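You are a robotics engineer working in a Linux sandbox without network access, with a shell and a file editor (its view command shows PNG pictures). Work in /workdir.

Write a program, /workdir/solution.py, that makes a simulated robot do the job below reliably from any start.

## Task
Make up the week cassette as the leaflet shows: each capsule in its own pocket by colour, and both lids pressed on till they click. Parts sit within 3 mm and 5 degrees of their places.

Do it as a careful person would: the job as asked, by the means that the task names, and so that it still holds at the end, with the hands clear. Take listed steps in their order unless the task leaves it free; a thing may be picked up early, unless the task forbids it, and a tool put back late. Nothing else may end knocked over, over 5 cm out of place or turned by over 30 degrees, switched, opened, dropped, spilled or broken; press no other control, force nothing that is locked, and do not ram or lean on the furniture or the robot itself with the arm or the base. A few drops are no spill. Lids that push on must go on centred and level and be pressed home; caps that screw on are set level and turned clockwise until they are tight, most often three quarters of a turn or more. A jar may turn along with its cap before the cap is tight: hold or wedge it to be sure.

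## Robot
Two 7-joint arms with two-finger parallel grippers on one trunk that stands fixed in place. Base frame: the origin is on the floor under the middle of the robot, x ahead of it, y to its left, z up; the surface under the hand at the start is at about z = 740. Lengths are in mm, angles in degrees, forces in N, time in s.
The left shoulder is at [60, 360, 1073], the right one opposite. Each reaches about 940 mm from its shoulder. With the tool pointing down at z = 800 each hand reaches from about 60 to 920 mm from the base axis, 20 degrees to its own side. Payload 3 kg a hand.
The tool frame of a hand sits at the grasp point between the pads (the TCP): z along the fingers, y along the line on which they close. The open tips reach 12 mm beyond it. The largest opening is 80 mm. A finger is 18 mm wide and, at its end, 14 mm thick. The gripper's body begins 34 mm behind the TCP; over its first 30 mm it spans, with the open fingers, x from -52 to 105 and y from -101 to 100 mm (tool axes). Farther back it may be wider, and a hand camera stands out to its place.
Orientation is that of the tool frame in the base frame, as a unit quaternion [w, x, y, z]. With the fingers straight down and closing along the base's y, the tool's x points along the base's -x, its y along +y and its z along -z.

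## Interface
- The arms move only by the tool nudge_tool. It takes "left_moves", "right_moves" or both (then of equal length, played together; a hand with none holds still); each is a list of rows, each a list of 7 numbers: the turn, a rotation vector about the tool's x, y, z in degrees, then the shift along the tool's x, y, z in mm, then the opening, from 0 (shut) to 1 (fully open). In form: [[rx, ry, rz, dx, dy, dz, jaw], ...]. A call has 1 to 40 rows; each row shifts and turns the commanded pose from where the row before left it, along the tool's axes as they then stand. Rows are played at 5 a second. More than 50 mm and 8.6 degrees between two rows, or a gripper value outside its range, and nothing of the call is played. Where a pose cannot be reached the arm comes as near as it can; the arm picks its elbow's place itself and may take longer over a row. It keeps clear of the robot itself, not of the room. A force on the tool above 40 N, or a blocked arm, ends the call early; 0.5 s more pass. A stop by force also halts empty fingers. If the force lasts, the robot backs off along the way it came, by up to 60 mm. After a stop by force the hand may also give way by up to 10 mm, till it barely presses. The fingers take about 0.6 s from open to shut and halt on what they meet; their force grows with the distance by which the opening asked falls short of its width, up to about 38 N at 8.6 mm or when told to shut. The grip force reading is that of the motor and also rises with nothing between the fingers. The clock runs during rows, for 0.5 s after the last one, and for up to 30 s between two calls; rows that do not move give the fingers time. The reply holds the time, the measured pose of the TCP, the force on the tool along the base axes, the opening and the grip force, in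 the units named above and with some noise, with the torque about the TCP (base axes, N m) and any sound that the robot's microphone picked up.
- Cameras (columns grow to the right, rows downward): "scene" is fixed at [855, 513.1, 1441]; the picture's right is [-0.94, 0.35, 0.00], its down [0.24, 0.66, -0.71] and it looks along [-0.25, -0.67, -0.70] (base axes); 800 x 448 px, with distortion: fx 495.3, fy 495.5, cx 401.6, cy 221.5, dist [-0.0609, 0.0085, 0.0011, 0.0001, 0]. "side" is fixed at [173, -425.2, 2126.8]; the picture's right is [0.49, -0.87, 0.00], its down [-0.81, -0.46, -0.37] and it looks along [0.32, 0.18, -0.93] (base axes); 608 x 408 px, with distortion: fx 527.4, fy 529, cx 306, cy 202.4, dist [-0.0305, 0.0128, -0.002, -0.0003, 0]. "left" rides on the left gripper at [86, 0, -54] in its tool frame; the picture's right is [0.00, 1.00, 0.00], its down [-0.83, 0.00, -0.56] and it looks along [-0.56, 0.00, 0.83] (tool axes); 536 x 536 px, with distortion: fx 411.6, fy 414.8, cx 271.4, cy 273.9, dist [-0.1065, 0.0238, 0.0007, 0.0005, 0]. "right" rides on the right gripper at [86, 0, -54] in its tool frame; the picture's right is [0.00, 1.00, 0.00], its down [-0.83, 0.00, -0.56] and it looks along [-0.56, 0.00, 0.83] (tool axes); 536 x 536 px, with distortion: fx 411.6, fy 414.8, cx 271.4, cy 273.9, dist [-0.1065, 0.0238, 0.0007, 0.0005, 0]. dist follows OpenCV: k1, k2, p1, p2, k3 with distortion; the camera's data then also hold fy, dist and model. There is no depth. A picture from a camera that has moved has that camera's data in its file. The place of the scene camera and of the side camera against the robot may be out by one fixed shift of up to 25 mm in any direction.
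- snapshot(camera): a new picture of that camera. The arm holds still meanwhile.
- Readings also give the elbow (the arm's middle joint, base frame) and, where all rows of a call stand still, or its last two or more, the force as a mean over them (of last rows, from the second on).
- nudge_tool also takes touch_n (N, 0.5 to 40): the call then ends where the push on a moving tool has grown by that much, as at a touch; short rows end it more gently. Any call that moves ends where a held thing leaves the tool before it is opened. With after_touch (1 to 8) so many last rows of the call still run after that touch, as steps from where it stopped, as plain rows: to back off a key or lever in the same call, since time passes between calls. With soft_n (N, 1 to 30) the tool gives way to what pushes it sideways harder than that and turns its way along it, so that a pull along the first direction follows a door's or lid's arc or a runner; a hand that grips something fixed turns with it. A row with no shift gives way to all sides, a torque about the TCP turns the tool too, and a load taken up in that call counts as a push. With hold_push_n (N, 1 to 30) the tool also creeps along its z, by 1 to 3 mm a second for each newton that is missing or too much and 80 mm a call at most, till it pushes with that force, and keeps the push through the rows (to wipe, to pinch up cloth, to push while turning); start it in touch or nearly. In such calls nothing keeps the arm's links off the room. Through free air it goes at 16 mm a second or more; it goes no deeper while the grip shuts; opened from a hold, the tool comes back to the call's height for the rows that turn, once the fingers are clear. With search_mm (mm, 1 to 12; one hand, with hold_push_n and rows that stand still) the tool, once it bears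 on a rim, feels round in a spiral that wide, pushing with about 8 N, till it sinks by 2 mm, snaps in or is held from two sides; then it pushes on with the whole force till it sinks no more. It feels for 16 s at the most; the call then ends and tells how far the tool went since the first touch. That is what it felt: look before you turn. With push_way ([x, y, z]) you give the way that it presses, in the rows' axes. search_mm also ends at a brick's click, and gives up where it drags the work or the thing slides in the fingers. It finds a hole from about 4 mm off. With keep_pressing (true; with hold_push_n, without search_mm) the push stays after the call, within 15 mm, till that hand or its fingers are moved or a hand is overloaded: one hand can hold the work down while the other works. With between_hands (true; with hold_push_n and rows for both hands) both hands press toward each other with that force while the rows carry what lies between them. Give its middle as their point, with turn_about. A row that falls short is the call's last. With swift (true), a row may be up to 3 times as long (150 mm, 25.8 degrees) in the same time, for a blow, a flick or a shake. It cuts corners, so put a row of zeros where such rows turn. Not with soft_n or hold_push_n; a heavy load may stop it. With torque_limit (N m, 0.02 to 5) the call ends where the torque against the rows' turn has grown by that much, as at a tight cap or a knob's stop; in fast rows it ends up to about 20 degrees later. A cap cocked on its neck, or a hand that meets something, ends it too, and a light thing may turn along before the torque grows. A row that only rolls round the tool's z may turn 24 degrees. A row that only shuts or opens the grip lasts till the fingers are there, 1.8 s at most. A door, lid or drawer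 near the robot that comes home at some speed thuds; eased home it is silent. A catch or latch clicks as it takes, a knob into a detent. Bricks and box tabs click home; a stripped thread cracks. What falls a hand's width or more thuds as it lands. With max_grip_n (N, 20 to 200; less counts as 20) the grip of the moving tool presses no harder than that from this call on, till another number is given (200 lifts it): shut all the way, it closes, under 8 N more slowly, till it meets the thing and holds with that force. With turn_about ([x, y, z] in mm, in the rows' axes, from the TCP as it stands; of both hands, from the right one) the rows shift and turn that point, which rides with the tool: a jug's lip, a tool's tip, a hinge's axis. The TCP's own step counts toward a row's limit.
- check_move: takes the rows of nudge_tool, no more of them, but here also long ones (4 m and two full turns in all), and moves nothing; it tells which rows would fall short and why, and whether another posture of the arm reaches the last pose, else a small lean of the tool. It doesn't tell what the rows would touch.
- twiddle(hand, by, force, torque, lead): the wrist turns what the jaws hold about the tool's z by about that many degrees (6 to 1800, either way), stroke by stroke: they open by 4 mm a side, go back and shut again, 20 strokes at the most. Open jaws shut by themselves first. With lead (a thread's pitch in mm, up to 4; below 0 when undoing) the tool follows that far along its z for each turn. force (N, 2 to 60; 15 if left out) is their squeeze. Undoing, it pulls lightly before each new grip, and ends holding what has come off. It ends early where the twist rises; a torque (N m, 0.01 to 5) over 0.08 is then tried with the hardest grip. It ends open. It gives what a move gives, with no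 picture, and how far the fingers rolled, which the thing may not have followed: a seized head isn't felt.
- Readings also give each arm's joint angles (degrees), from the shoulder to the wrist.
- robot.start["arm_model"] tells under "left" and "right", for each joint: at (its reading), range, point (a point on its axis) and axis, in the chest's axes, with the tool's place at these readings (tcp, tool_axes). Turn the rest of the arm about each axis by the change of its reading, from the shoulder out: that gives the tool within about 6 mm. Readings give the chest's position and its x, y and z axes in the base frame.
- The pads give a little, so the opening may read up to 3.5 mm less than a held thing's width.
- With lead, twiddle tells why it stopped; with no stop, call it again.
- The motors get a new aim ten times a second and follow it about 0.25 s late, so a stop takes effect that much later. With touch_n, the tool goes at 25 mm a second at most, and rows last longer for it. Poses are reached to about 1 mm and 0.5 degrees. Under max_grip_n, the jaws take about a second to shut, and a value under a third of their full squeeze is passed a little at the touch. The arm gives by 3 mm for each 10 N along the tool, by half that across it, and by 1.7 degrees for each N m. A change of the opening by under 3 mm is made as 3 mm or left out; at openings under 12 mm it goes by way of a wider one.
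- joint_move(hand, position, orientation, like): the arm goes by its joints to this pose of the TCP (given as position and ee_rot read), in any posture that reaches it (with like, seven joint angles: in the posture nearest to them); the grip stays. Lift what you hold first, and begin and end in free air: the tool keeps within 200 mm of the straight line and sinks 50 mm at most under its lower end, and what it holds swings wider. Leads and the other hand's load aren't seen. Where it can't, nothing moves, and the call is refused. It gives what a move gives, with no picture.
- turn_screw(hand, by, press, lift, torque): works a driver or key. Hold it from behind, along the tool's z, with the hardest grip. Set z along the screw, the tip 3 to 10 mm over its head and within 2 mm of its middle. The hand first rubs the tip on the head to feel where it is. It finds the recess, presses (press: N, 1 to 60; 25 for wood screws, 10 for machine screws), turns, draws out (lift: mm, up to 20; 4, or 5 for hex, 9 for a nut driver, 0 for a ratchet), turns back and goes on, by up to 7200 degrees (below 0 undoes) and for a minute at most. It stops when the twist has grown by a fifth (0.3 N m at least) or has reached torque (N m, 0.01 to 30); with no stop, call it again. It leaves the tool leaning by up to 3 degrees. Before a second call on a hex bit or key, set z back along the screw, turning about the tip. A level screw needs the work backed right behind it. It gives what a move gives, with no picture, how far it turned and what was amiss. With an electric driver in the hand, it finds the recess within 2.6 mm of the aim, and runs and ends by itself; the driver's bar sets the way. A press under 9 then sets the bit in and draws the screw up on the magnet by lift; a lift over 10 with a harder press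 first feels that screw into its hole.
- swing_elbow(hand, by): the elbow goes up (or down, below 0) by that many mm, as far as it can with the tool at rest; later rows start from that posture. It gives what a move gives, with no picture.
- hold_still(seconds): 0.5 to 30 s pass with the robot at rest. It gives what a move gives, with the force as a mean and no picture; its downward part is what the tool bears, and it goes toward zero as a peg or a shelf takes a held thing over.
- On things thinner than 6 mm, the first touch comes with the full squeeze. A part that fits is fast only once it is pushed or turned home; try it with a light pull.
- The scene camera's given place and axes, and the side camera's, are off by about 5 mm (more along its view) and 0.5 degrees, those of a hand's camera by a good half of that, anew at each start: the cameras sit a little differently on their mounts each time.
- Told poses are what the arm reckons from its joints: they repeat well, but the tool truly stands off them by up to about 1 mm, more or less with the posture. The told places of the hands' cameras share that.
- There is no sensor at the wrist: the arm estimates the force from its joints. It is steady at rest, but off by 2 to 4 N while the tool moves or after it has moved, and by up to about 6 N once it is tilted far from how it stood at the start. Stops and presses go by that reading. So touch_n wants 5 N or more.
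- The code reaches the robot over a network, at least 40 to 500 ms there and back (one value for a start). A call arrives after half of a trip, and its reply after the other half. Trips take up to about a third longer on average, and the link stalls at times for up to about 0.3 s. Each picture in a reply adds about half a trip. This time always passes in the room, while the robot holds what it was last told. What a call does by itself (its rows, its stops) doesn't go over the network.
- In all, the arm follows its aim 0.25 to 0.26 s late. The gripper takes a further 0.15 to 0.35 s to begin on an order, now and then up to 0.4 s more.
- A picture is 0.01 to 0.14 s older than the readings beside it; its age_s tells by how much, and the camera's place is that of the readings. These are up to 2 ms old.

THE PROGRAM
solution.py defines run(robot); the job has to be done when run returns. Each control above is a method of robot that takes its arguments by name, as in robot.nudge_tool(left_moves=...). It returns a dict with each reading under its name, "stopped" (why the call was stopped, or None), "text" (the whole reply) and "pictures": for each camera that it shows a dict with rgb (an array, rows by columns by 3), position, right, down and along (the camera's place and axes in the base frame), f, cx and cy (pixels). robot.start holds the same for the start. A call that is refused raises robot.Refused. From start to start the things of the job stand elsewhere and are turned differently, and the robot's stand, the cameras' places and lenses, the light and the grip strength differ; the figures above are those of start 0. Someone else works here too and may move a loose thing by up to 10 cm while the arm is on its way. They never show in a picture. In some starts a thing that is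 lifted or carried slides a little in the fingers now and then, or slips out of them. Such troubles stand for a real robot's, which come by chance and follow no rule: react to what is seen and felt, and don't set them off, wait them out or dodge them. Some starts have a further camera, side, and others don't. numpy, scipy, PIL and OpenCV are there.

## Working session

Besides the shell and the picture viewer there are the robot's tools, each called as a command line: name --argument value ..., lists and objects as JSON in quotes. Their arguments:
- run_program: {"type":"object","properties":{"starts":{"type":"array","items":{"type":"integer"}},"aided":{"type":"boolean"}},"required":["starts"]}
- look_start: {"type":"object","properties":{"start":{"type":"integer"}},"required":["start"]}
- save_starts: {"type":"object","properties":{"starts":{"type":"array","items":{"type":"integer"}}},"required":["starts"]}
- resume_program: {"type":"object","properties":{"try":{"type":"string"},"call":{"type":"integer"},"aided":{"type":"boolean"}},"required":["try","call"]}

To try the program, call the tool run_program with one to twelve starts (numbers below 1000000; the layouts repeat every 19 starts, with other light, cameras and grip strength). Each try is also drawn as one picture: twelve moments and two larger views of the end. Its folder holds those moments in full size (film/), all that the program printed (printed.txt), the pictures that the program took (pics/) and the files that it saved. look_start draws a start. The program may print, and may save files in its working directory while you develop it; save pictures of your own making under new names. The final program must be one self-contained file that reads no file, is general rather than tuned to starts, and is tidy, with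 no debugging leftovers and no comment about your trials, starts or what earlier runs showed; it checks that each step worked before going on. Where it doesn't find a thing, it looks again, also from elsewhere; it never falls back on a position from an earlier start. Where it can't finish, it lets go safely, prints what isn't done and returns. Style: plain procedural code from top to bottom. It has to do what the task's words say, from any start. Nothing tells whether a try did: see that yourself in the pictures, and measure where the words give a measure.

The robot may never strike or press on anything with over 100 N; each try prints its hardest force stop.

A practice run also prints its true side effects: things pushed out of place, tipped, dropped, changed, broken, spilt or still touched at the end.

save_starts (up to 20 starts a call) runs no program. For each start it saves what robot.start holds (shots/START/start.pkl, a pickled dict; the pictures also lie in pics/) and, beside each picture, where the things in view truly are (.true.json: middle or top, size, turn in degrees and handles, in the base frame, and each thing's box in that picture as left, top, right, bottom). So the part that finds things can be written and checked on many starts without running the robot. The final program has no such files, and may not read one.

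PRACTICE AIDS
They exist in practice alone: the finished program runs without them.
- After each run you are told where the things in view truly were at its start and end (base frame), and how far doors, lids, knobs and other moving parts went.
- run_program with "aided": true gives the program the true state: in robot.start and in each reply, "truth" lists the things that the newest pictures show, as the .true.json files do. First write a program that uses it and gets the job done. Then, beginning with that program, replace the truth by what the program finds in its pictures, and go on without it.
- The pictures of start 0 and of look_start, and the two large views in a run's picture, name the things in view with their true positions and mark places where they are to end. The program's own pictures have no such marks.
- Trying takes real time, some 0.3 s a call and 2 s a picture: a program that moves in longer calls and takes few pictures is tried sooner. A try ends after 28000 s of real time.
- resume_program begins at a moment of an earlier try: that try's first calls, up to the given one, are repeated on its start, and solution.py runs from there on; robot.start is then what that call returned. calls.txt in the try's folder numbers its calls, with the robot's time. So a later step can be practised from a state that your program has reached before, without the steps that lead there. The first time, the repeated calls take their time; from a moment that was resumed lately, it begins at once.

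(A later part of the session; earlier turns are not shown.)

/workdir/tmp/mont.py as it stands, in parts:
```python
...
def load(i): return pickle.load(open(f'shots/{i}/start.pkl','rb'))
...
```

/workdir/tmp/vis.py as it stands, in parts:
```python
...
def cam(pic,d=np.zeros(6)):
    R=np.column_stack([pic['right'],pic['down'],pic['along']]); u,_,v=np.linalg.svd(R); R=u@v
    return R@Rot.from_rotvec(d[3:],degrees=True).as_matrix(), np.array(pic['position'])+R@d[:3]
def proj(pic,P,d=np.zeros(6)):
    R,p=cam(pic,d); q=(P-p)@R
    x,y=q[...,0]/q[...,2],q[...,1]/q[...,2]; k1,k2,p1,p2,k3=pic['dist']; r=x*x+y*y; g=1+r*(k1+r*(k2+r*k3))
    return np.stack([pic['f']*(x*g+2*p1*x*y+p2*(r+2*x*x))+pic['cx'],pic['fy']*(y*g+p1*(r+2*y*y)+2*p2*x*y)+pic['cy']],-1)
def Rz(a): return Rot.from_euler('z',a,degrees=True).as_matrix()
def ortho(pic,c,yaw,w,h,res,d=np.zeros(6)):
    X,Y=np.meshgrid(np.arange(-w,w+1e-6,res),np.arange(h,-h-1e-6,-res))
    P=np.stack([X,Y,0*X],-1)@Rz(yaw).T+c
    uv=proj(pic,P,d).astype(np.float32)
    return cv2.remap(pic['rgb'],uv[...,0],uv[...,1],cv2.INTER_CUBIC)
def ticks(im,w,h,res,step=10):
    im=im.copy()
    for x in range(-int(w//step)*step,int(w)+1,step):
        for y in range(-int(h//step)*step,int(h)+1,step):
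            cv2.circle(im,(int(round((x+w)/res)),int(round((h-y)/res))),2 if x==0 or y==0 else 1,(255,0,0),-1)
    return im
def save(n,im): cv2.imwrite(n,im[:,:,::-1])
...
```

View /workdir/tmp/a.png

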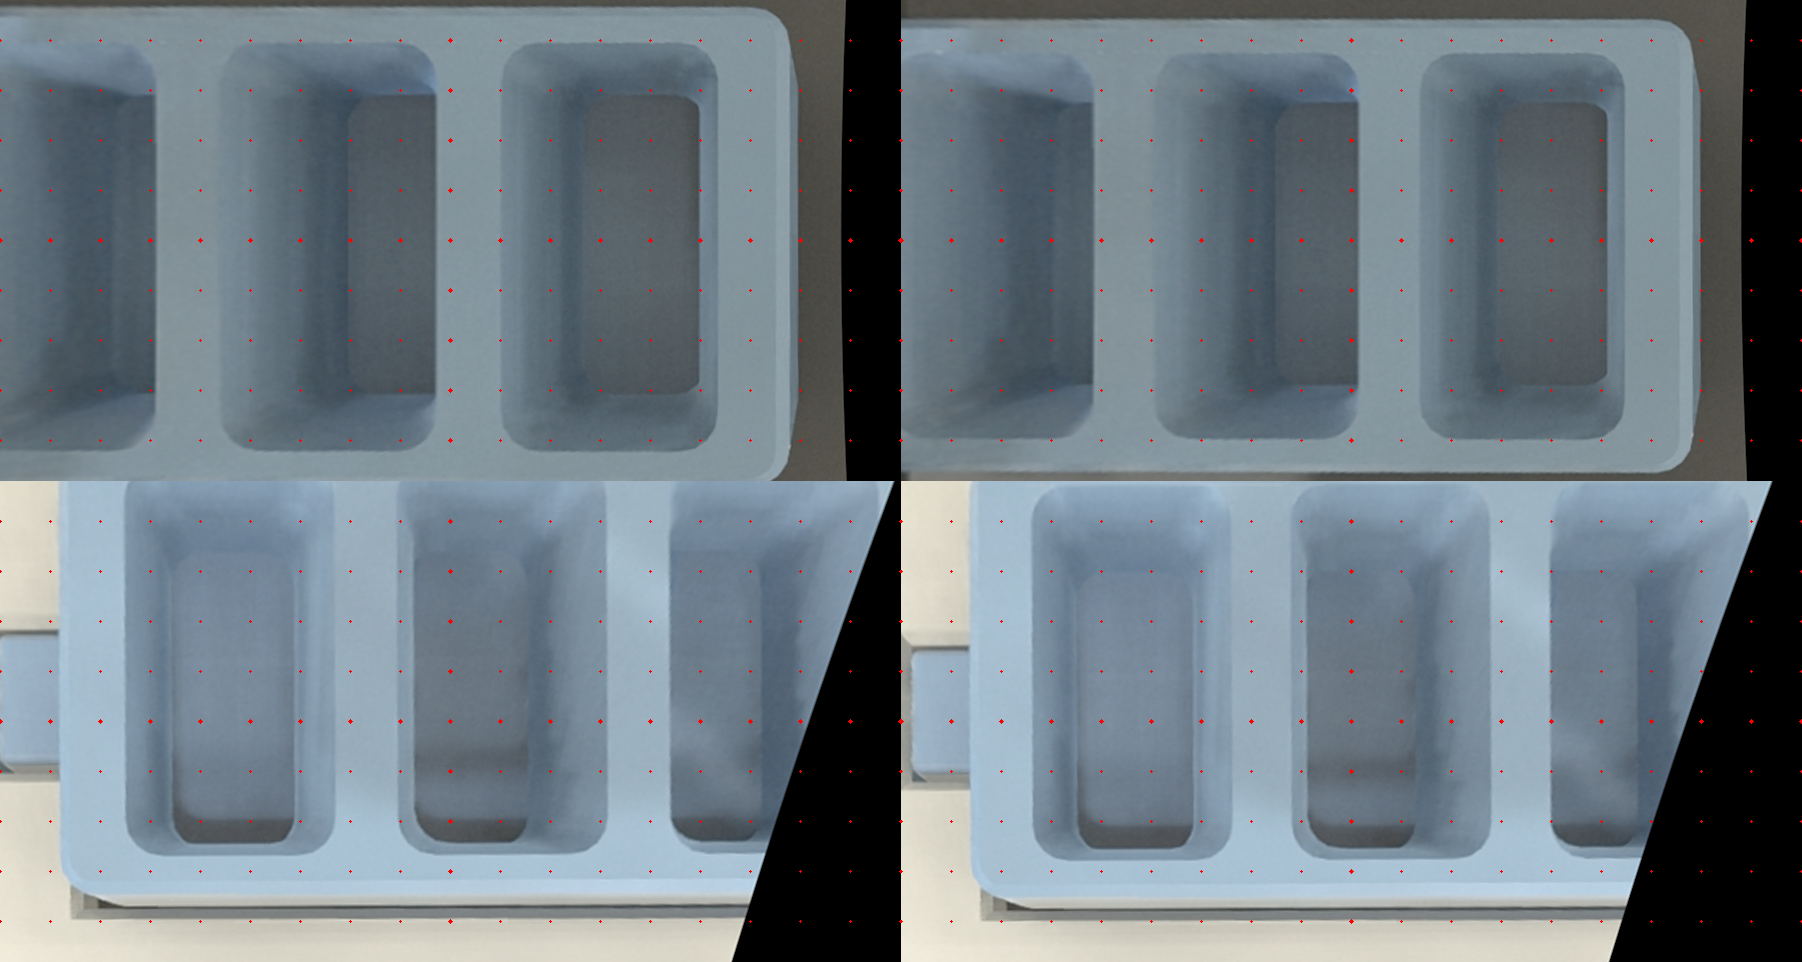

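```bash
cd /workdir; cat >> tmp/vis.py <<'E'
import json
def loadpic(f):
    p=json.load(open(f[:-4]+'.json')); p={k:(np.array(v) if isinstance(v,list) else v) for k,v in p.items()}; p['rgb']=cv2.imread(f)[:,:,::-1].copy(); return p
def ray(pic,uv,d=np.zeros(6)):
    K=np.array([[pic['f'],0,pic['cx']],[0,pic['fy'],pic['cy']],[0,0,1]])
    q=cv2.undistortPoints(np.array(uv,float).reshape(-1,1,2),K,np.array(pic['dist'],float)).reshape(-1,2)
    R,p=cam(pic,d); return p,np.c_[q,np.ones(len(q))]@R.T
def hit(pic,uv,z,d=np.zeros(6)):
    p,r=ray(pic,uv,d); return p+r*((z-p[2])/r[:,2])[:,None]
E
python3 - <<'E'
import sys; sys.path.insert(0,'/workdir/tmp')
from vis import *
np.set_printoptions(suppress=True,precision=1)
d=np.load('tmp/d0.npy')
A=loadpic('runs/002_start0/pics/005_right.png');B=loadpic('runs/002_start0/pics/007_right.png');C=loadpic('runs/002_start0/pics/010_right.png');D=loadpic('runs/002_start0/pics/012_right.png');E=loadpic('runs/002_start0/pics/002_right.png')
sift=cv2.SIFT_create(contrastThreshold=.02)
def tri(A,B):
    k1,d1=sift.detectAndCompute(A['rgb'],None);k2,d2=sift.detectAndCompute(B['rgb'],None)
    m=[a for a,b in cv2.BFMatcher().knnMatch(d1,d2,k=2) if a.distance<.6*b.distance]
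    p,r=ray(A,[k1[a.queryIdx].pt for a in m],d);q,s=ray(B,[k2[a.trainIdx].pt for a in m],d)
    out=[]
    for u,v in zip(r,s):
        t=np.linalg.lstsq(np.c_[u,-v],q-p,rcond=None)[0]; X,Y=p+t[0]*u,q+t[1]*v
        if np.linalg.norm(X-Y)<1 and 800<X[0]<1100 and X[2]>745: out.append((X+Y)/2)
    return np.array(out)
P=np.vstack([tri(A,B),tri(C,D),tri(A,E),tri(B,E)])
s=least_squares(lambda x:P[:,0]-x[0]-x[1]*(P[:,1]+140)-x[2]*(P[:,2]-740),[850,0,.5],loss='cauchy',f_scale=1).x
print(len(P),s,np.degrees(np.arctan(s[2])),np.degrees(np.arctan(s[1])))
yaw=-np.degrees(np.arctan(s[1])); t=np.arctan(s[2]*np.cos(np.radians(yaw)))
ex=Rz(yaw)@[0,-1,0]; ey=Rz(yaw)@[np.sin(t),0,np.cos(t)]; o=np.array([s[0],-140,740])
U,V=np.meshgrid(np.arange(-240,240.1,.5),np.arange(320,-20.1,-.5))
ims=[]
for p in (E,):
    uv=proj(p,o+U[...,None]*ex+V[...,None]*ey,d).astype(np.float32); im=cv2.remap(p['rgb'],uv[...,0],uv[...,1],cv2.INTER_CUBIC)
    for x in range(-240,241,20):
        for y in range(0,321,20): cv2.circle(im,((x+240)*2,(320-y)*2),2 if x%100==0 and y%100==0 else 1,(255,0,0),-1)
    ims.append(im)
S=pickle.load(open('shots/0/start.pkl','rb'))['pictures']
L=pickle.load(open('runs/003_start0/log.pkl','rb'))
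m=ticks(ortho(S['left'],[660,90,748],0,170,170,.5),170,170,.5,20)
top=np.hstack([ims[0],m[:ims[0].shape[0]]])
t1=ticks(ortho(L[14]['pic'],[660,-488,748],7,150,130,.5,d),150,130,.5,20)
L4=pickle.load(open('runs/004_start0/log.pkl','rb'))
t2=ticks(ortho(L4[16]['pic'],[540,-30,748],0,52,52,.2,d),52,52,.2,10)
t3=ticks(ortho(L[22]['pic'],[760,-470,748],7,130,130,.5,d),130,130,.5,20)
bot=np.hstack([t1,t2,t3]); W=max(top.shape[1],bot.shape[1])
save('tmp/a.png',np.vstack([np.pad(x,((0,0),(0,W-x.shape[1]),(0,0))) for x in (top,bot)]))
E
```

```text
587 [842.1   0.    0.6] 30.0018278228355 0.8673313807265178
```

View /workdir/tmp/a.png

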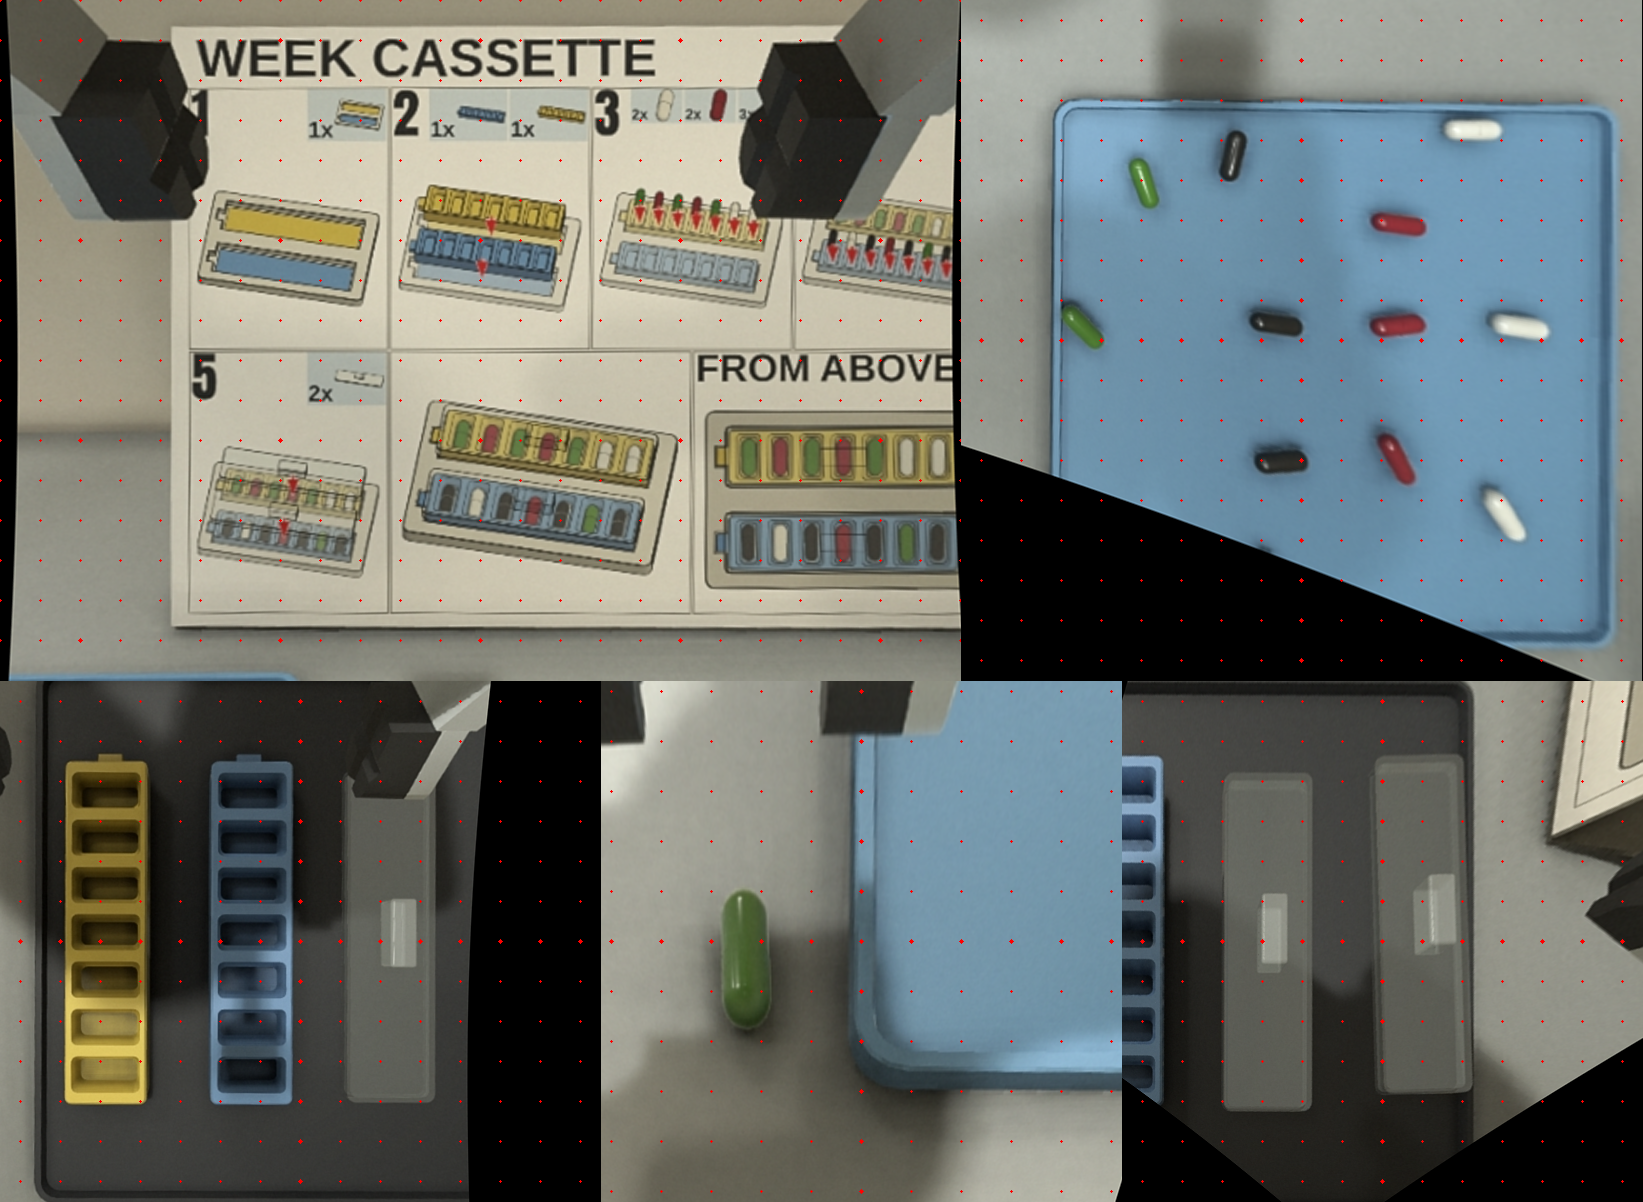

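```bash
cd /workdir
cat > solution.py <<'E'
import numpy as np, cv2, pickle
from scipy.spatial.transform import Rotation as Rot
np.set_printoptions(suppress=True,precision=2)
def rot_of(q): return Rot.from_quat([q[1],q[2],q[3],q[0]]).as_matrix()
def Rz(a): return Rot.from_euler('z',a,degrees=True).as_matrix()
FLIP=np.diag([-1.,1,-1])
def att(yaw,lean): return Rot.from_rotvec([lean[0],lean[1],0],degrees=True).as_matrix()@Rz(yaw)@FLIP
S={'log':[],'yaw':{'left':0,'right':0},'lean':{'left':np.zeros(2),'right':np.zeros(2)},'jaw':{'left':1,'right':1}}
def go(robot,h,p,yaw=0,pitch=0,step=45):
    lean=(Rz(yaw)@[0,-pitch,0])[:2]
    r=S['r']; p0=np.array(r[h+'_position']); R0=rot_of(r[h+'_ee_rot']); y0=S['yaw'][h]; l0=S['lean'][h]
    n=int(max(1,np.ceil(np.linalg.norm(p-p0)/step),np.ceil(np.linalg.norm([yaw-y0,*(lean-l0)])/7.5)))
    rows=[];R=R0
    for i in range(1,n+1):
        R1=att(y0+(yaw-y0)*i/n,l0+(lean-l0)*i/n)
        rows.append([*map(float,Rot.from_matrix(R.T@R1).as_rotvec(degrees=True)),*map(float,R.T@(p-p0)/n),S['jaw'][h]]);R=R1
    S['yaw'][h]=yaw; S['lean'][h]=lean
    rows+=[[0,0,0,0,0,0,S['jaw'][h]]]*2
    for a in range(0,len(rows),40): r=robot.nudge_tool(**{h+'_moves':rows[a:a+40]})
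    S['r']=r
    e=np.array(r[h+'_position'])-p
    if np.linalg.norm(e)>2.5 or r['stopped']: print('go',h,p,yaw,pitch,e,r['stopped'],r[h+'_joint angles'])
def snap(robot,tag,h):
    s=robot.snapshot(camera=h); r=S['r']
    S['log'].append(dict(tag=tag,hand=h,pic=s['pictures'][h],truth=s.get('truth'),r={k:v for k,v in r.items() if k not in('pictures','truth','text')}))
def run(robot):
    S['r']=robot.start
    C=[t for t in robot.start['truth'] if 'cassette' in t['name']][0]['centre']
    h='left'
    go(robot,h,[450,260,965],0,-15); snap(robot,'survey',h)
    go(robot,h,[680,260,965],0,-15); snap(robot,'survey',h)
    go(robot,h,[640,120,965],0,-15); snap(robot,'survey',h)
    for w in (44,14):
        S['jaw'][h]=w/80; go(robot,h,[450,380,965],0,0); snap(robot,'finger',h)
    go(robot,h,[420,520,965])
    h='right'
    for p in ([450,-560,965],[680,-560,965],[680,-290,965],[680,-20,965],[450,-20,965],[450,-290,965]):
        go(robot,h,p,0,-15); snap(robot,'survey',h)
    for w in (44,14):
        S['jaw'][h]=w/80; go(robot,h,[400,-150,965],0,0); snap(robot,'finger',h)
    S['jaw'][h]=1
    for p in ([690,-120,990],[690,-260,990]):
        go(robot,h,p,0,20); snap(robot,'leaflet',h)
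    for yaw,pitch,dist in ((-60,0,230),(30,-20,230),(120,0,230)):
        R=att(yaw,(Rz(yaw)@[0,-pitch,0])[:2])
        p=np.array(C)-R@np.array([-0.5628,0,0.8265])*dist-R@np.array([86,0,-54.])
        go(robot,h,p,yaw,pitch); snap(robot,'cassette',h)
    pickle.dump(dict(log=S['log'],start={k:v for k,v in robot.start.items() if k!='pictures'}),open('log.pkl','wb'))
E
```

```text
(no output)
```

run_program --starts '[0,1,2,3,4,5,6,7,8,9]' --aided true

```text
start 0: the program ran to its end; ended at 62 s after 37 calls; force stops 0; side effects: none; picture: runs/005_start0/film.png
truly, at the start (base frame, mm): week cassette middle [663.0, -188.0, 747.0], turned -128.0 degrees; morning strip middle [565.0, -492.0, 753.0], turned -83.0 degrees; moringa capsule middle [553.0, 101.0, 749.0], turned 134.0 degrees; beetroot capsule middle [709.0, 102.0, 749.0], turned 7.0 degrees; moringa capsule middle [426.0, -62.0, 745.0], turned 52.0 degrees; beetroot capsule middle [709.0, 36.0, 749.0], turned 118.0 degrees; moringa capsule middle [516.0, -32.0, 745.0], turned -88.0 degrees; calcium capsule middle [769.0, 102.0, 749.0], turned -7.0 degrees; calcium capsule middle [762.0, 9.0, 749.0], turned 123.0 degrees; evening strip middle [633.0, -484.0, 753.0], turned -83.0 degrees; black seed capsule middle [628.0, 186.0, 749.0], turned 77.0 degrees; calcium capsule middle [746.0, 199.0, 749.0], turned 0.0 degrees; black seed capsule middle [649.0, 103.0, 749.0], turned -7.0 degrees; beetroot capsule middle [710.0, 152.0, 749.0], turned -7.0 degrees; black seed capsule middle [652.0, 35.0, 749.0], turned 5.0 degrees; moringa capsule middle [584.0, 172.0, 749.0], turned 109.0 degrees
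truly, at the end (base frame, mm): week cassette middle [663.0, -188.0, 747.0], turned -128.0 degrees; morning strip middle [565.0, -492.0, 753.0], turned -83.0 degrees; moringa capsule middle [553.0, 101.0, 749.0], turned 134.0 degrees; beetroot capsule middle [709.0, 102.0, 749.0], turned 7.0 degrees; moringa capsule middle [426.0, -62.0, 745.0], turned 52.0 degrees; beetroot capsule middle [709.0, 36.0, 749.0], turned 118.0 degrees; moringa capsule middle [516.0, -32.0, 745.0], turned -88.0 degrees; calcium capsule middle [769.0, 102.0, 749.0], turned -7.0 degrees; calcium capsule middle [762.0, 9.0, 749.0], turned 123.0 degrees; evening strip middle [633.0, -484.0, 753.0], turned -83.0 degrees; black seed capsule middle [628.0, 186.0, 749.0], turned 77.0 degrees; calcium capsule middle [746.0, 199.0, 749.0], turned 0.0 degrees; black seed capsule middle [649.0, 103.0, 749.0], turned -7.0 degrees; beetroot capsule middle [710.0, 152.0, 749.0], turned -7.0 degrees; black seed capsule middle [652.0, 35.0, 749.0], turned 5.0 degrees; moringa capsule middle [584.0, 172.0, 749.0], turned 109.0 degrees

start 1: the program ran to its end; ended at 50 s after 37 calls; force stops 0; side effects: none; picture: runs/005_start1/film.png
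truly, at the start (base frame, mm): week cassette middle [618.0, -96.0, 747.0], turned 158.0 degrees; morning strip middle [423.0, -302.0, 749.0], turned -106.0 degrees; moringa capsule middle [578.0, 199.0, 749.0], turned 128.0 degrees; beetroot capsule middle [700.0, 223.0, 749.0], turned 10.0 degrees; moringa capsule middle [576.0, 146.0, 749.0], turned 6.0 degrees; beetroot capsule middle [702.0, 173.0, 749.0], turned 10.0 degrees; moringa capsule middle [480.0, 161.0, 745.0], turned 169.0 degrees; calcium capsule middle [760.0, 225.0, 749.0], turned -4.0 degrees; calcium capsule middle [768.0, 154.0, 749.0], turned 46.0 degrees; evening strip middle [640.0, -367.0, 753.0], turned -88.0 degrees; black seed capsule middle [638.0, 270.0, 749.0], turned -4.0 degrees; calcium capsule middle [722.0, 313.0, 749.0], turned 172.0 degrees; black seed capsule middle [652.0, 221.0, 749.0], turned 113.0 degrees; beetroot capsule middle [697.0, 272.0, 749.0], turned -4.0 degrees; black seed capsule middle [642.0, 170.0, 749.0], turned -4.0 degrees; moringa capsule middle [402.0, 120.0, 745.0], turned -68.0 degrees
truly, at the end (base frame, mm): week cassette middle [618.0, -96.0, 747.0], turned 158.0 degrees; morning strip middle [423.0, -302.0, 749.0], turned -106.0 degrees; moringa capsule middle [578.0, 199.0, 749.0], turned 128.0 degrees; beetroot capsule middle [700.0, 223.0, 749.0], turned 10.0 degrees; moringa capsule middle [576.0, 146.0, 749.0], turned 6.0 degrees; beetroot capsule middle [702.0, 173.0, 749.0], turned 10.0 degrees; moringa capsule middle [480.0, 161.0, 745.0], turned 169.0 degrees; calcium capsule middle [760.0, 225.0, 749.0], turned -4.0 degrees; calcium capsule middle [768.0, 154.0, 749.0], turned 46.0 degrees; evening strip middle [640.0, -367.0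, 753.0], turned -88.0 degrees; black seed capsule middle [638.0, 270.0, 749.0], turned -4.0 degrees; calcium capsule middle [722.0, 313.0, 749.0], turned 172.0 degrees; black seed capsule middle [652.0, 221.0, 749.0], turned 113.0 degrees; beetroot capsule middle [697.0, 272.0, 749.0], turned -4.0 degrees; black seed capsule middle [642.0, 170.0, 749.0], turned -4.0 degrees; moringa capsule middle [402.0, 120.0, 745.0], turned -68.0 degrees

start 2: the program ran to its end; ended at 50 s after 37 calls; force stops 0; side effects: none; picture: runs/005_start2/film.png
truly, at the start (base frame, mm): week cassette middle [681.0, -155.0, 747.0], turned -66.0 degrees; morning strip middle [429.0, -335.0, 749.0], turned 106.0 degrees; moringa capsule middle [476.0, 53.0, 745.0], turned 43.0 degrees; beetroot capsule middle [687.0, 172.0, 749.0], turned 12.0 degrees; moringa capsule middle [586.0, 115.0, 749.0], turned -21.0 degrees; beetroot capsule middle [705.0, 109.0, 749.0], turned 104.0 degrees; moringa capsule middle [606.0, 46.0, 749.0], turned -77.0 degrees; calcium capsule middle [747.0, 177.0, 749.0], turned -2.0 degrees; calcium capsule middle [768.0, 109.0, 749.0], turned -179.0 degrees; evening strip middle [631.0, -421.0, 753.0], turned -90.0 degrees; black seed capsule middle [623.0, 216.0, 749.0], turned -2.0 degrees; calcium capsule middle [718.0, 262.0, 749.0], turned 94.0 degrees; black seed capsule middle [639.0, 166.0, 749.0], turned -105.0 degrees; beetroot capsule middle [683.0, 222.0, 749.0], turned -2.0 degrees; black seed capsule middle [632.0, 117.0, 749.0], turned -2.0 degrees; moringa capsule middle [556.0, 177.0, 749.0], turned -173.0 degrees
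truly, at the end (base frame, mm): week cassette middle [681.0, -155.0, 747.0], turned -66.0 degrees; morning strip middle [429.0, -335.0, 749.0], turned 106.0 degrees; moringa capsule middle [476.0, 53.0, 745.0], turned 43.0 degrees; beetroot capsule middle [687.0, 172.0, 749.0], turned 12.0 degrees; moringa capsule middle [586.0, 115.0, 749.0], turned -21.0 degrees; beetroot capsule middle [705.0, 109.0, 749.0], turned 104.0 degrees; moringa capsule middle [606.0, 46.0, 749.0], turned -77.0 degrees; calcium capsule middle [747.0, 177.0, 749.0], turned -2.0 degrees; calcium capsule middle [768.0, 109.0, 749.0], turned -179.0 degrees; evening strip middle [631.0, -421.0, 753.0], turned -90.0 degrees; black seed capsule middle [623.0, 216.0, 749.0], turned -2.0 degrees; calcium capsule middle [718.0, 262.0, 749.0], turned 94.0 degrees; black seed capsule middle [639.0, 166.0, 749.0], turned -105.0 degrees; beetroot capsule middle [683.0, 222.0, 749.0], turned -2.0 degrees; black seed capsule middle [632.0, 117.0, 749.0], turned -2.0 degrees; moringa capsule middle [556.0, 177.0, 749.0], turned -173.0 degrees

start 3: the program ran to its end; ended at 58 s after 37 calls; force stops 0; side effects: none; picture: runs/005_start3/film.png
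truly, at the start (base frame, mm): week cassette middle [643.0, -177.0, 747.0], turned -100.0 degrees; morning strip middle [441.0, -377.0, 749.0], turned 88.0 degrees; moringa capsule middle [580.0, 119.0, 749.0], turned 0.0 degrees; beetroot capsule middle [700.0, 120.0, 749.0], turned 7.0 degrees; moringa capsule middle [486.0, 113.0, 745.0], turned -13.0 degrees; beetroot capsule middle [724.0, 69.0, 749.0], turned -59.0 degrees; moringa capsule middle [500.0, 13.0, 745.0], turned 49.0 degrees; calcium capsule middle [760.0, 120.0, 749.0], turned -7.0 degrees; calcium capsule middle [760.0, 70.0, 749.0], turned 7.0 degrees; evening strip middle [637.0, -501.0, 753.0], turned -92.0 degrees; black seed capsule middle [639.0, 169.0, 749.0], turned -7.0 degrees; calcium capsule middle [744.0, 176.0, 749.0], turned 156.0 degrees; black seed capsule middle [640.0, 119.0, 749.0], turned -7.0 degrees; beetroot capsule middle [683.0, 152.0, 749.0], turned -159.0 degrees; black seed capsule middle [655.0, 86.0, 749.0], turned 133.0 degrees; moringa capsule middle [602.0, 199.0, 749.0], turned -97.0 degrees
truly, at the end (base frame, mm): week cassette middle [643.0, -177.0, 747.0], turned -100.0 degrees; morning strip middle [441.0, -377.0, 749.0], turned 88.0 degrees; moringa capsule middle [580.0, 119.0, 749.0], turned 0.0 degrees; beetroot capsule middle [700.0, 120.0, 749.0], turned 7.0 degrees; moringa capsule middle [486.0, 113.0, 745.0], turned -13.0 degrees; beetroot capsule middle [724.0, 69.0, 749.0], turned -59.0 degrees; moringa capsule middle [500.0, 13.0, 745.0], turned 49.0 degrees; calcium capsule middle [760.0, 120.0, 749.0], turned -7.0 degrees; calcium capsule middle [760.0, 70.0, 749.0], turned 7.0 degrees; evening strip middle [637.0, -501.0, 753.0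], turned -92.0 degrees; black seed capsule middle [639.0, 169.0, 749.0], turned -7.0 degrees; calcium capsule middle [744.0, 176.0, 749.0], turned 156.0 degrees; black seed capsule middle [640.0, 119.0, 749.0], turned -7.0 degrees; beetroot capsule middle [683.0, 152.0, 749.0], turned -159.0 degrees; black seed capsule middle [655.0, 86.0, 749.0], turned 133.0 degrees; moringa capsule middle [602.0, 199.0, 749.0], turned -97.0 degrees

start 4: the program ran to its end; ended at 46 s after 37 calls; force stops 0; side effects: none; picture: runs/005_start4/film.png
truly, at the start (base frame, mm): week cassette middle [656.0, -113.0, 747.0], turned 163.0 degrees; morning strip middle [561.0, -366.0, 753.0], turned -92.0 degrees; moringa capsule middle [456.0, 232.0, 745.0], turned 48.0 degrees; beetroot capsule middle [707.0, 206.0, 749.0], turned 7.0 degrees; moringa capsule middle [500.0, 143.0, 745.0], turned 148.0 degrees; beetroot capsule middle [706.0, 156.0, 749.0], turned 7.0 degrees; moringa capsule middle [498.0, 67.0, 745.0], turned -4.0 degrees; calcium capsule middle [785.0, 202.0, 749.0], turned 31.0 degrees; calcium capsule middle [773.0, 117.0, 749.0], turned -45.0 degrees; evening strip middle [629.0, -369.0, 753.0], turned -92.0 degrees; black seed capsule middle [647.0, 290.0, 749.0], turned 56.0 degrees; calcium capsule middle [739.0, 291.0, 749.0], turned -86.0 degrees; black seed capsule middle [669.0, 194.0, 749.0], turned 133.0 degrees; beetroot capsule middle [707.0, 256.0, 749.0], turned -7.0 degrees; black seed capsule middle [646.0, 156.0, 749.0], turned -7.0 degrees; moringa capsule middle [498.0, 284.0, 745.0], turned 59.0 degrees
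truly, at the end (base frame, mm): week cassette middle [656.0, -113.0, 747.0], turned 163.0 degrees; morning strip middle [561.0, -366.0, 753.0], turned -92.0 degrees; moringa capsule middle [456.0, 232.0, 745.0], turned 48.0 degrees; beetroot capsule middle [707.0, 206.0, 749.0], turned 7.0 degrees; moringa capsule middle [500.0, 143.0, 745.0], turned 148.0 degrees; beetroot capsule middle [706.0, 156.0, 749.0], turned 7.0 degrees; moringa capsule middle [498.0, 67.0, 745.0], turned -4.0 degrees; calcium capsule middle [785.0, 202.0, 749.0], turned 31.0 degrees; calcium capsule middle [773.0, 117.0, 749.0], turned -45.0 degrees; evening strip middle [629.0, -369.0, 753.0], turned -92.0 degrees; black seed capsule middle [647.0, 290.0, 749.0], turned 56.0 degrees; calcium capsule middle [739.0, 291.0, 749.0], turned -86.0 degrees; black seed capsule middle [669.0, 194.0, 749.0], turned 133.0 degrees; beetroot capsule middle [707.0, 256.0, 749.0], turned -7.0 degrees; black seed capsule middle [646.0, 156.0, 749.0], turned -7.0 degrees; moringa capsule middle [498.0, 284.0, 745.0], turned 59.0 degrees

start 5: the program ran to its end; ended at 56 s after 37 calls; force stops 0; side effects: none; picture: runs/005_start5/film.png
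truly, at the start (base frame, mm): week cassette middle [693.0, -38.0, 747.0], turned 2.0 degrees; morning strip middle [615.0, -303.0, 753.0], turned -86.0 degrees; moringa capsule middle [557.0, 247.0, 745.0], turned -18.0 degrees; beetroot capsule middle [728.0, 273.0, 749.0], turned 166.0 degrees; moringa capsule middle [593.0, 186.0, 749.0], turned 27.0 degrees; beetroot capsule middle [745.0, 200.0, 749.0], turned 7.0 degrees; moringa capsule middle [531.0, 115.0, 745.0], turned 26.0 degrees; calcium capsule middle [805.0, 250.0, 749.0], turned -7.0 degrees; calcium capsule middle [792.0, 224.0, 749.0], turned 16.0 degrees; evening strip middle [683.0, -298.0, 753.0], turned -86.0 degrees; black seed capsule middle [679.0, 333.0, 749.0], turned 123.0 degrees; calcium capsule middle [762.0, 345.0, 749.0], turned -156.0 degrees; black seed capsule middle [685.0, 250.0, 749.0], turned -7.0 degrees; beetroot capsule middle [745.0, 300.0, 749.0], turned -7.0 degrees; black seed capsule middle [685.0, 200.0, 749.0], turned -7.0 degrees; moringa capsule middle [490.0, 198.0, 745.0], turned -138.0 degrees
truly, at the end (base frame, mm): week cassette middle [693.0, -38.0, 747.0], turned 2.0 degrees; morning strip middle [615.0, -303.0, 753.0], turned -86.0 degrees; moringa capsule middle [557.0, 247.0, 745.0], turned -18.0 degrees; beetroot capsule middle [728.0, 273.0, 749.0], turned 166.0 degrees; moringa capsule middle [593.0, 186.0, 749.0], turned 27.0 degrees; beetroot capsule middle [745.0, 200.0, 749.0], turned 7.0 degrees; moringa capsule middle [531.0, 115.0, 745.0], turned 26.0 degrees; calcium capsule middle [805.0, 250.0, 749.0], turned -7.0 degrees; calcium capsule middle [792.0, 224.0, 749.0], turned 16.0 degrees; evening strip middle [683.0, -298.0, 753.0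], turned -86.0 degrees; black seed capsule middle [679.0, 333.0, 749.0], turned 123.0 degrees; calcium capsule middle [762.0, 345.0, 749.0], turned -156.0 degrees; black seed capsule middle [685.0, 250.0, 749.0], turned -7.0 degrees; beetroot capsule middle [745.0, 300.0, 749.0], turned -7.0 degrees; black seed capsule middle [685.0, 200.0, 749.0], turned -7.0 degrees; moringa capsule middle [490.0, 198.0, 745.0], turned -138.0 degrees

start 6: the program ran to its end; ended at 51 s after 37 calls; force stops 0; side effects: none; picture: runs/005_start6/film.png
truly, at the start (base frame, mm): week cassette middle [665.0, -183.0, 747.0], turned -152.0 degrees; morning strip middle [463.0, -428.0, 749.0], turned -100.0 degrees; moringa capsule middle [547.0, 136.0, 745.0], turned 38.0 degrees; beetroot capsule middle [752.0, 111.0, 749.0], turned -24.0 degrees; moringa capsule middle [503.0, -53.0, 745.0], turned -101.0 degrees; beetroot capsule middle [727.0, 28.0, 749.0], turned 102.0 degrees; moringa capsule middle [545.0, -54.0, 745.0], turned -40.0 degrees; calcium capsule middle [795.0, 108.0, 749.0], turned 137.0 degrees; calcium capsule middle [805.0, 50.0, 749.0], turned 7.0 degrees; evening strip middle [674.0, -458.0, 753.0], turned -103.0 degrees; black seed capsule middle [685.0, 150.0, 749.0], turned -7.0 degrees; calcium capsule middle [786.0, 172.0, 749.0], turned -125.0 degrees; black seed capsule middle [685.0, 100.0, 749.0], turned -7.0 degrees; beetroot capsule middle [745.0, 150.0, 749.0], turned -7.0 degrees; black seed capsule middle [685.0, 50.0, 749.0], turned -7.0 degrees; moringa capsule middle [606.0, 146.0, 749.0], turned -168.0 degrees
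truly, at the end (base frame, mm): week cassette middle [665.0, -183.0, 747.0], turned -152.0 degrees; morning strip middle [463.0, -428.0, 749.0], turned -100.0 degrees; moringa capsule middle [547.0, 136.0, 745.0], turned 38.0 degrees; beetroot capsule middle [752.0, 111.0, 749.0], turned -24.0 degrees; moringa capsule middle [503.0, -53.0, 745.0], turned -101.0 degrees; beetroot capsule middle [727.0, 28.0, 749.0], turned 102.0 degrees; moringa capsule middle [545.0, -54.0, 745.0], turned -40.0 degrees; calcium capsule middle [795.0, 108.0, 749.0], turned 137.0 degrees; calcium capsule middle [805.0, 50.0, 749.0], turned 7.0 degrees; evening strip middle [674.0, -458.0, 753.0], turned -103.0 degrees; black seed capsule middle [685.0, 150.0, 749.0], turned -7.0 degrees; calcium capsule middle [786.0, 172.0, 749.0], turned -125.0 degrees; black seed capsule middle [685.0, 100.0, 749.0], turned -7.0 degrees; beetroot capsule middle [745.0, 150.0, 749.0], turned -7.0 degrees; black seed capsule middle [685.0, 50.0, 749.0], turned -7.0 degrees; moringa capsule middle [606.0, 146.0, 749.0], turned -168.0 degrees

start 7: the program ran to its end; ended at 47 s after 37 calls; force stops 0; side effects: none; picture: runs/005_start7/film.png
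truly, at the start (base frame, mm): week cassette middle [676.0, -114.0, 747.0], turned 159.0 degrees; morning strip middle [450.0, -265.0, 749.0], turned 119.0 degrees; moringa capsule middle [603.0, 214.0, 749.0], turned 102.0 degrees; beetroot capsule middle [698.0, 224.0, 749.0], turned 11.0 degrees; moringa capsule middle [556.0, 179.0, 749.0], turned 114.0 degrees; beetroot capsule middle [715.0, 187.0, 749.0], turned 45.0 degrees; moringa capsule middle [606.0, 74.0, 749.0], turned 88.0 degrees; calcium capsule middle [757.0, 228.0, 749.0], turned -3.0 degrees; calcium capsule middle [785.0, 194.0, 749.0], turned -155.0 degrees; evening strip middle [649.0, -376.0, 753.0], turned -90.0 degrees; black seed capsule middle [643.0, 253.0, 749.0], turned 154.0 degrees; calcium capsule middle [754.0, 278.0, 749.0], turned 4.0 degrees; black seed capsule middle [638.0, 220.0, 749.0], turned -3.0 degrees; beetroot capsule middle [690.0, 311.0, 749.0], turned -166.0 degrees; black seed capsule middle [658.0, 152.0, 749.0], turned -41.0 degrees; moringa capsule middle [452.0, 305.0, 745.0], turned 158.0 degrees
truly, at the end (base frame, mm): week cassette middle [676.0, -114.0, 747.0], turned 159.0 degrees; morning strip middle [450.0, -265.0, 749.0], turned 119.0 degrees; moringa capsule middle [603.0, 214.0, 749.0], turned 102.0 degrees; beetroot capsule middle [698.0, 224.0, 749.0], turned 11.0 degrees; moringa capsule middle [556.0, 179.0, 749.0], turned 114.0 degrees; beetroot capsule middle [715.0, 187.0, 749.0], turned 45.0 degrees; moringa capsule middle [606.0, 74.0, 749.0], turned 88.0 degrees; calcium capsule middle [757.0, 228.0, 749.0], turned -3.0 degrees; calcium capsule middle [785.0, 194.0, 749.0], turned -155.0 degrees; evening strip middle [649.0,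 -376.0, 753.0], turned -90.0 degrees; black seed capsule middle [643.0, 253.0, 749.0], turned 154.0 degrees; calcium capsule middle [754.0, 278.0, 749.0], turned 4.0 degrees; black seed capsule middle [638.0, 220.0, 749.0], turned -3.0 degrees; beetroot capsule middle [690.0, 311.0, 749.0], turned -166.0 degrees; black seed capsule middle [658.0, 152.0, 749.0], turned -41.0 degrees; moringa capsule middle [452.0, 305.0, 745.0], turned 158.0 degrees

start 8: the program ran to its end; ended at 45 s after 37 calls; force stops 0; side effects: none; picture: runs/005_start8/film.png
truly, at the start (base frame, mm): week cassette middle [600.0, -214.0, 747.0], turned 176.0 degrees; morning strip middle [550.0, -454.0, 753.0], turned -98.0 degrees; moringa capsule middle [559.0, 145.0, 749.0], turned 125.0 degrees; beetroot capsule middle [695.0, 150.0, 749.0], turned 7.0 degrees; moringa capsule middle [465.0, 19.0, 745.0], turned -69.0 degrees; beetroot capsule middle [695.0, 100.0, 749.0], turned 7.0 degrees; moringa capsule middle [508.0, -10.0, 745.0], turned 85.0 degrees; calcium capsule middle [721.0, 125.0, 749.0], turned 178.0 degrees; calcium capsule middle [755.0, 100.0, 749.0], turned 7.0 degrees; evening strip middle [618.0, -464.0, 753.0], turned -98.0 degrees; black seed capsule middle [625.0, 243.0, 749.0], turned 147.0 degrees; calcium capsule middle [779.0, 244.0, 750.0], turned -73.0 degrees; black seed capsule middle [623.0, 175.0, 749.0], turned -130.0 degrees; beetroot capsule middle [695.0, 200.0, 749.0], turned -7.0 degrees; black seed capsule middle [635.0, 100.0, 749.0], turned -7.0 degrees; moringa capsule middle [552.0, 244.0, 750.0], turned 73.0 degrees
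truly, at the end (base frame, mm): week cassette middle [600.0, -214.0, 747.0], turned 176.0 degrees; morning strip middle [550.0, -454.0, 753.0], turned -98.0 degrees; moringa capsule middle [559.0, 145.0, 749.0], turned 125.0 degrees; beetroot capsule middle [695.0, 150.0, 749.0], turned 7.0 degrees; moringa capsule middle [465.0, 19.0, 745.0], turned -69.0 degrees; beetroot capsule middle [695.0, 100.0, 749.0], turned 7.0 degrees; moringa capsule middle [508.0, -10.0, 745.0], turned 85.0 degrees; calcium capsule middle [721.0, 125.0, 749.0], turned 178.0 degrees; calcium capsule middle [755.0, 100.0, 749.0], turned 7.0 degrees; evening strip middle [618.0, -464.0, 753.0], turned -98.0 degrees; black seed capsule middle [625.0, 243.0, 749.0], turned 147.0 degrees; calcium capsule middle [779.0, 244.0, 750.0], turned -73.0 degrees; black seed capsule middle [623.0, 175.0, 749.0], turned -130.0 degrees; beetroot capsule middle [695.0, 200.0, 749.0], turned -7.0 degrees; black seed capsule middle [635.0, 100.0, 749.0], turned -7.0 degrees; moringa capsule middle [552.0, 244.0, 750.0], turned 73.0 degrees

start 9: the program ran to its end; ended at 56 s after 37 calls; force stops 0; side effects: none; picture: runs/005_start9/film.png
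truly, at the start (base frame, mm): week cassette middle [616.0, -265.0, 747.0], turned -92.0 degrees; morning strip middle [594.0, -558.0, 753.0], turned -92.0 degrees; moringa capsule middle [484.0, 97.0, 745.0], turned -78.0 degrees; beetroot capsule middle [695.0, 100.0, 749.0], turned 7.0 degrees; moringa capsule middle [558.0, 34.0, 749.0], turned 146.0 degrees; beetroot capsule middle [701.0, 63.0, 749.0], turned 164.0 degrees; moringa capsule middle [567.0, -44.0, 749.0], turned 172.0 degrees; calcium capsule middle [776.0, 122.0, 749.0], turned -160.0 degrees; calcium capsule middle [757.0, 28.0, 749.0], turned 121.0 degrees; evening strip middle [650.0, -569.0, 753.0], turned -89.0 degrees; black seed capsule middle [627.0, 217.0, 745.0], turned -2.0 degrees; calcium capsule middle [753.0, 193.0, 749.0], turned 37.0 degrees; black seed capsule middle [670.0, 156.0, 749.0], turned 143.0 degrees; beetroot capsule middle [699.0, 199.0, 749.0], turned 166.0 degrees; black seed capsule middle [612.0, 41.0, 749.0], turned -168.0 degrees; moringa capsule middle [437.0, 127.0, 745.0], turned 151.0 degrees
truly, at the end (base frame, mm): week cassette middle [616.0, -265.0, 747.0], turned -92.0 degrees; morning strip middle [594.0, -558.0, 753.0], turned -92.0 degrees; moringa capsule middle [484.0, 97.0, 745.0], turned -78.0 degrees; beetroot capsule middle [695.0, 100.0, 749.0], turned 7.0 degrees; moringa capsule middle [558.0, 34.0, 749.0], turned 146.0 degrees; beetroot capsule middle [701.0, 63.0, 749.0], turned 164.0 degrees; moringa capsule middle [567.0, -44.0, 749.0], turned 172.0 degrees; calcium capsule middle [776.0, 122.0, 749.0], turned -160.0 degrees; calcium capsule middle [757.0, 28.0, 749.0], turned 121.0 degrees; evening strip middle [650.0, -569.0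, 753.0], turned -89.0 degrees; black seed capsule middle [627.0, 217.0, 745.0], turned -2.0 degrees; calcium capsule middle [753.0, 193.0, 749.0], turned 37.0 degrees; black seed capsule middle [670.0, 156.0, 749.0], turned 143.0 degrees; beetroot capsule middle [699.0, 199.0, 749.0], turned 166.0 degrees; black seed capsule middle [612.0, 41.0, 749.0], turned -168.0 degrees; moringa capsule middle [437.0, 127.0, 745.0], turned 151.0 degrees
go right [690, -120, 990] 0 20 [-1.  -0.5  2.3] None [15.5, 18.5, 6.3, 111.8, -17.4, 31.9, 34.2]
```

```bash
cd /workdir
cp solution.py tmp/collect.py
```

```text
(no output)
```

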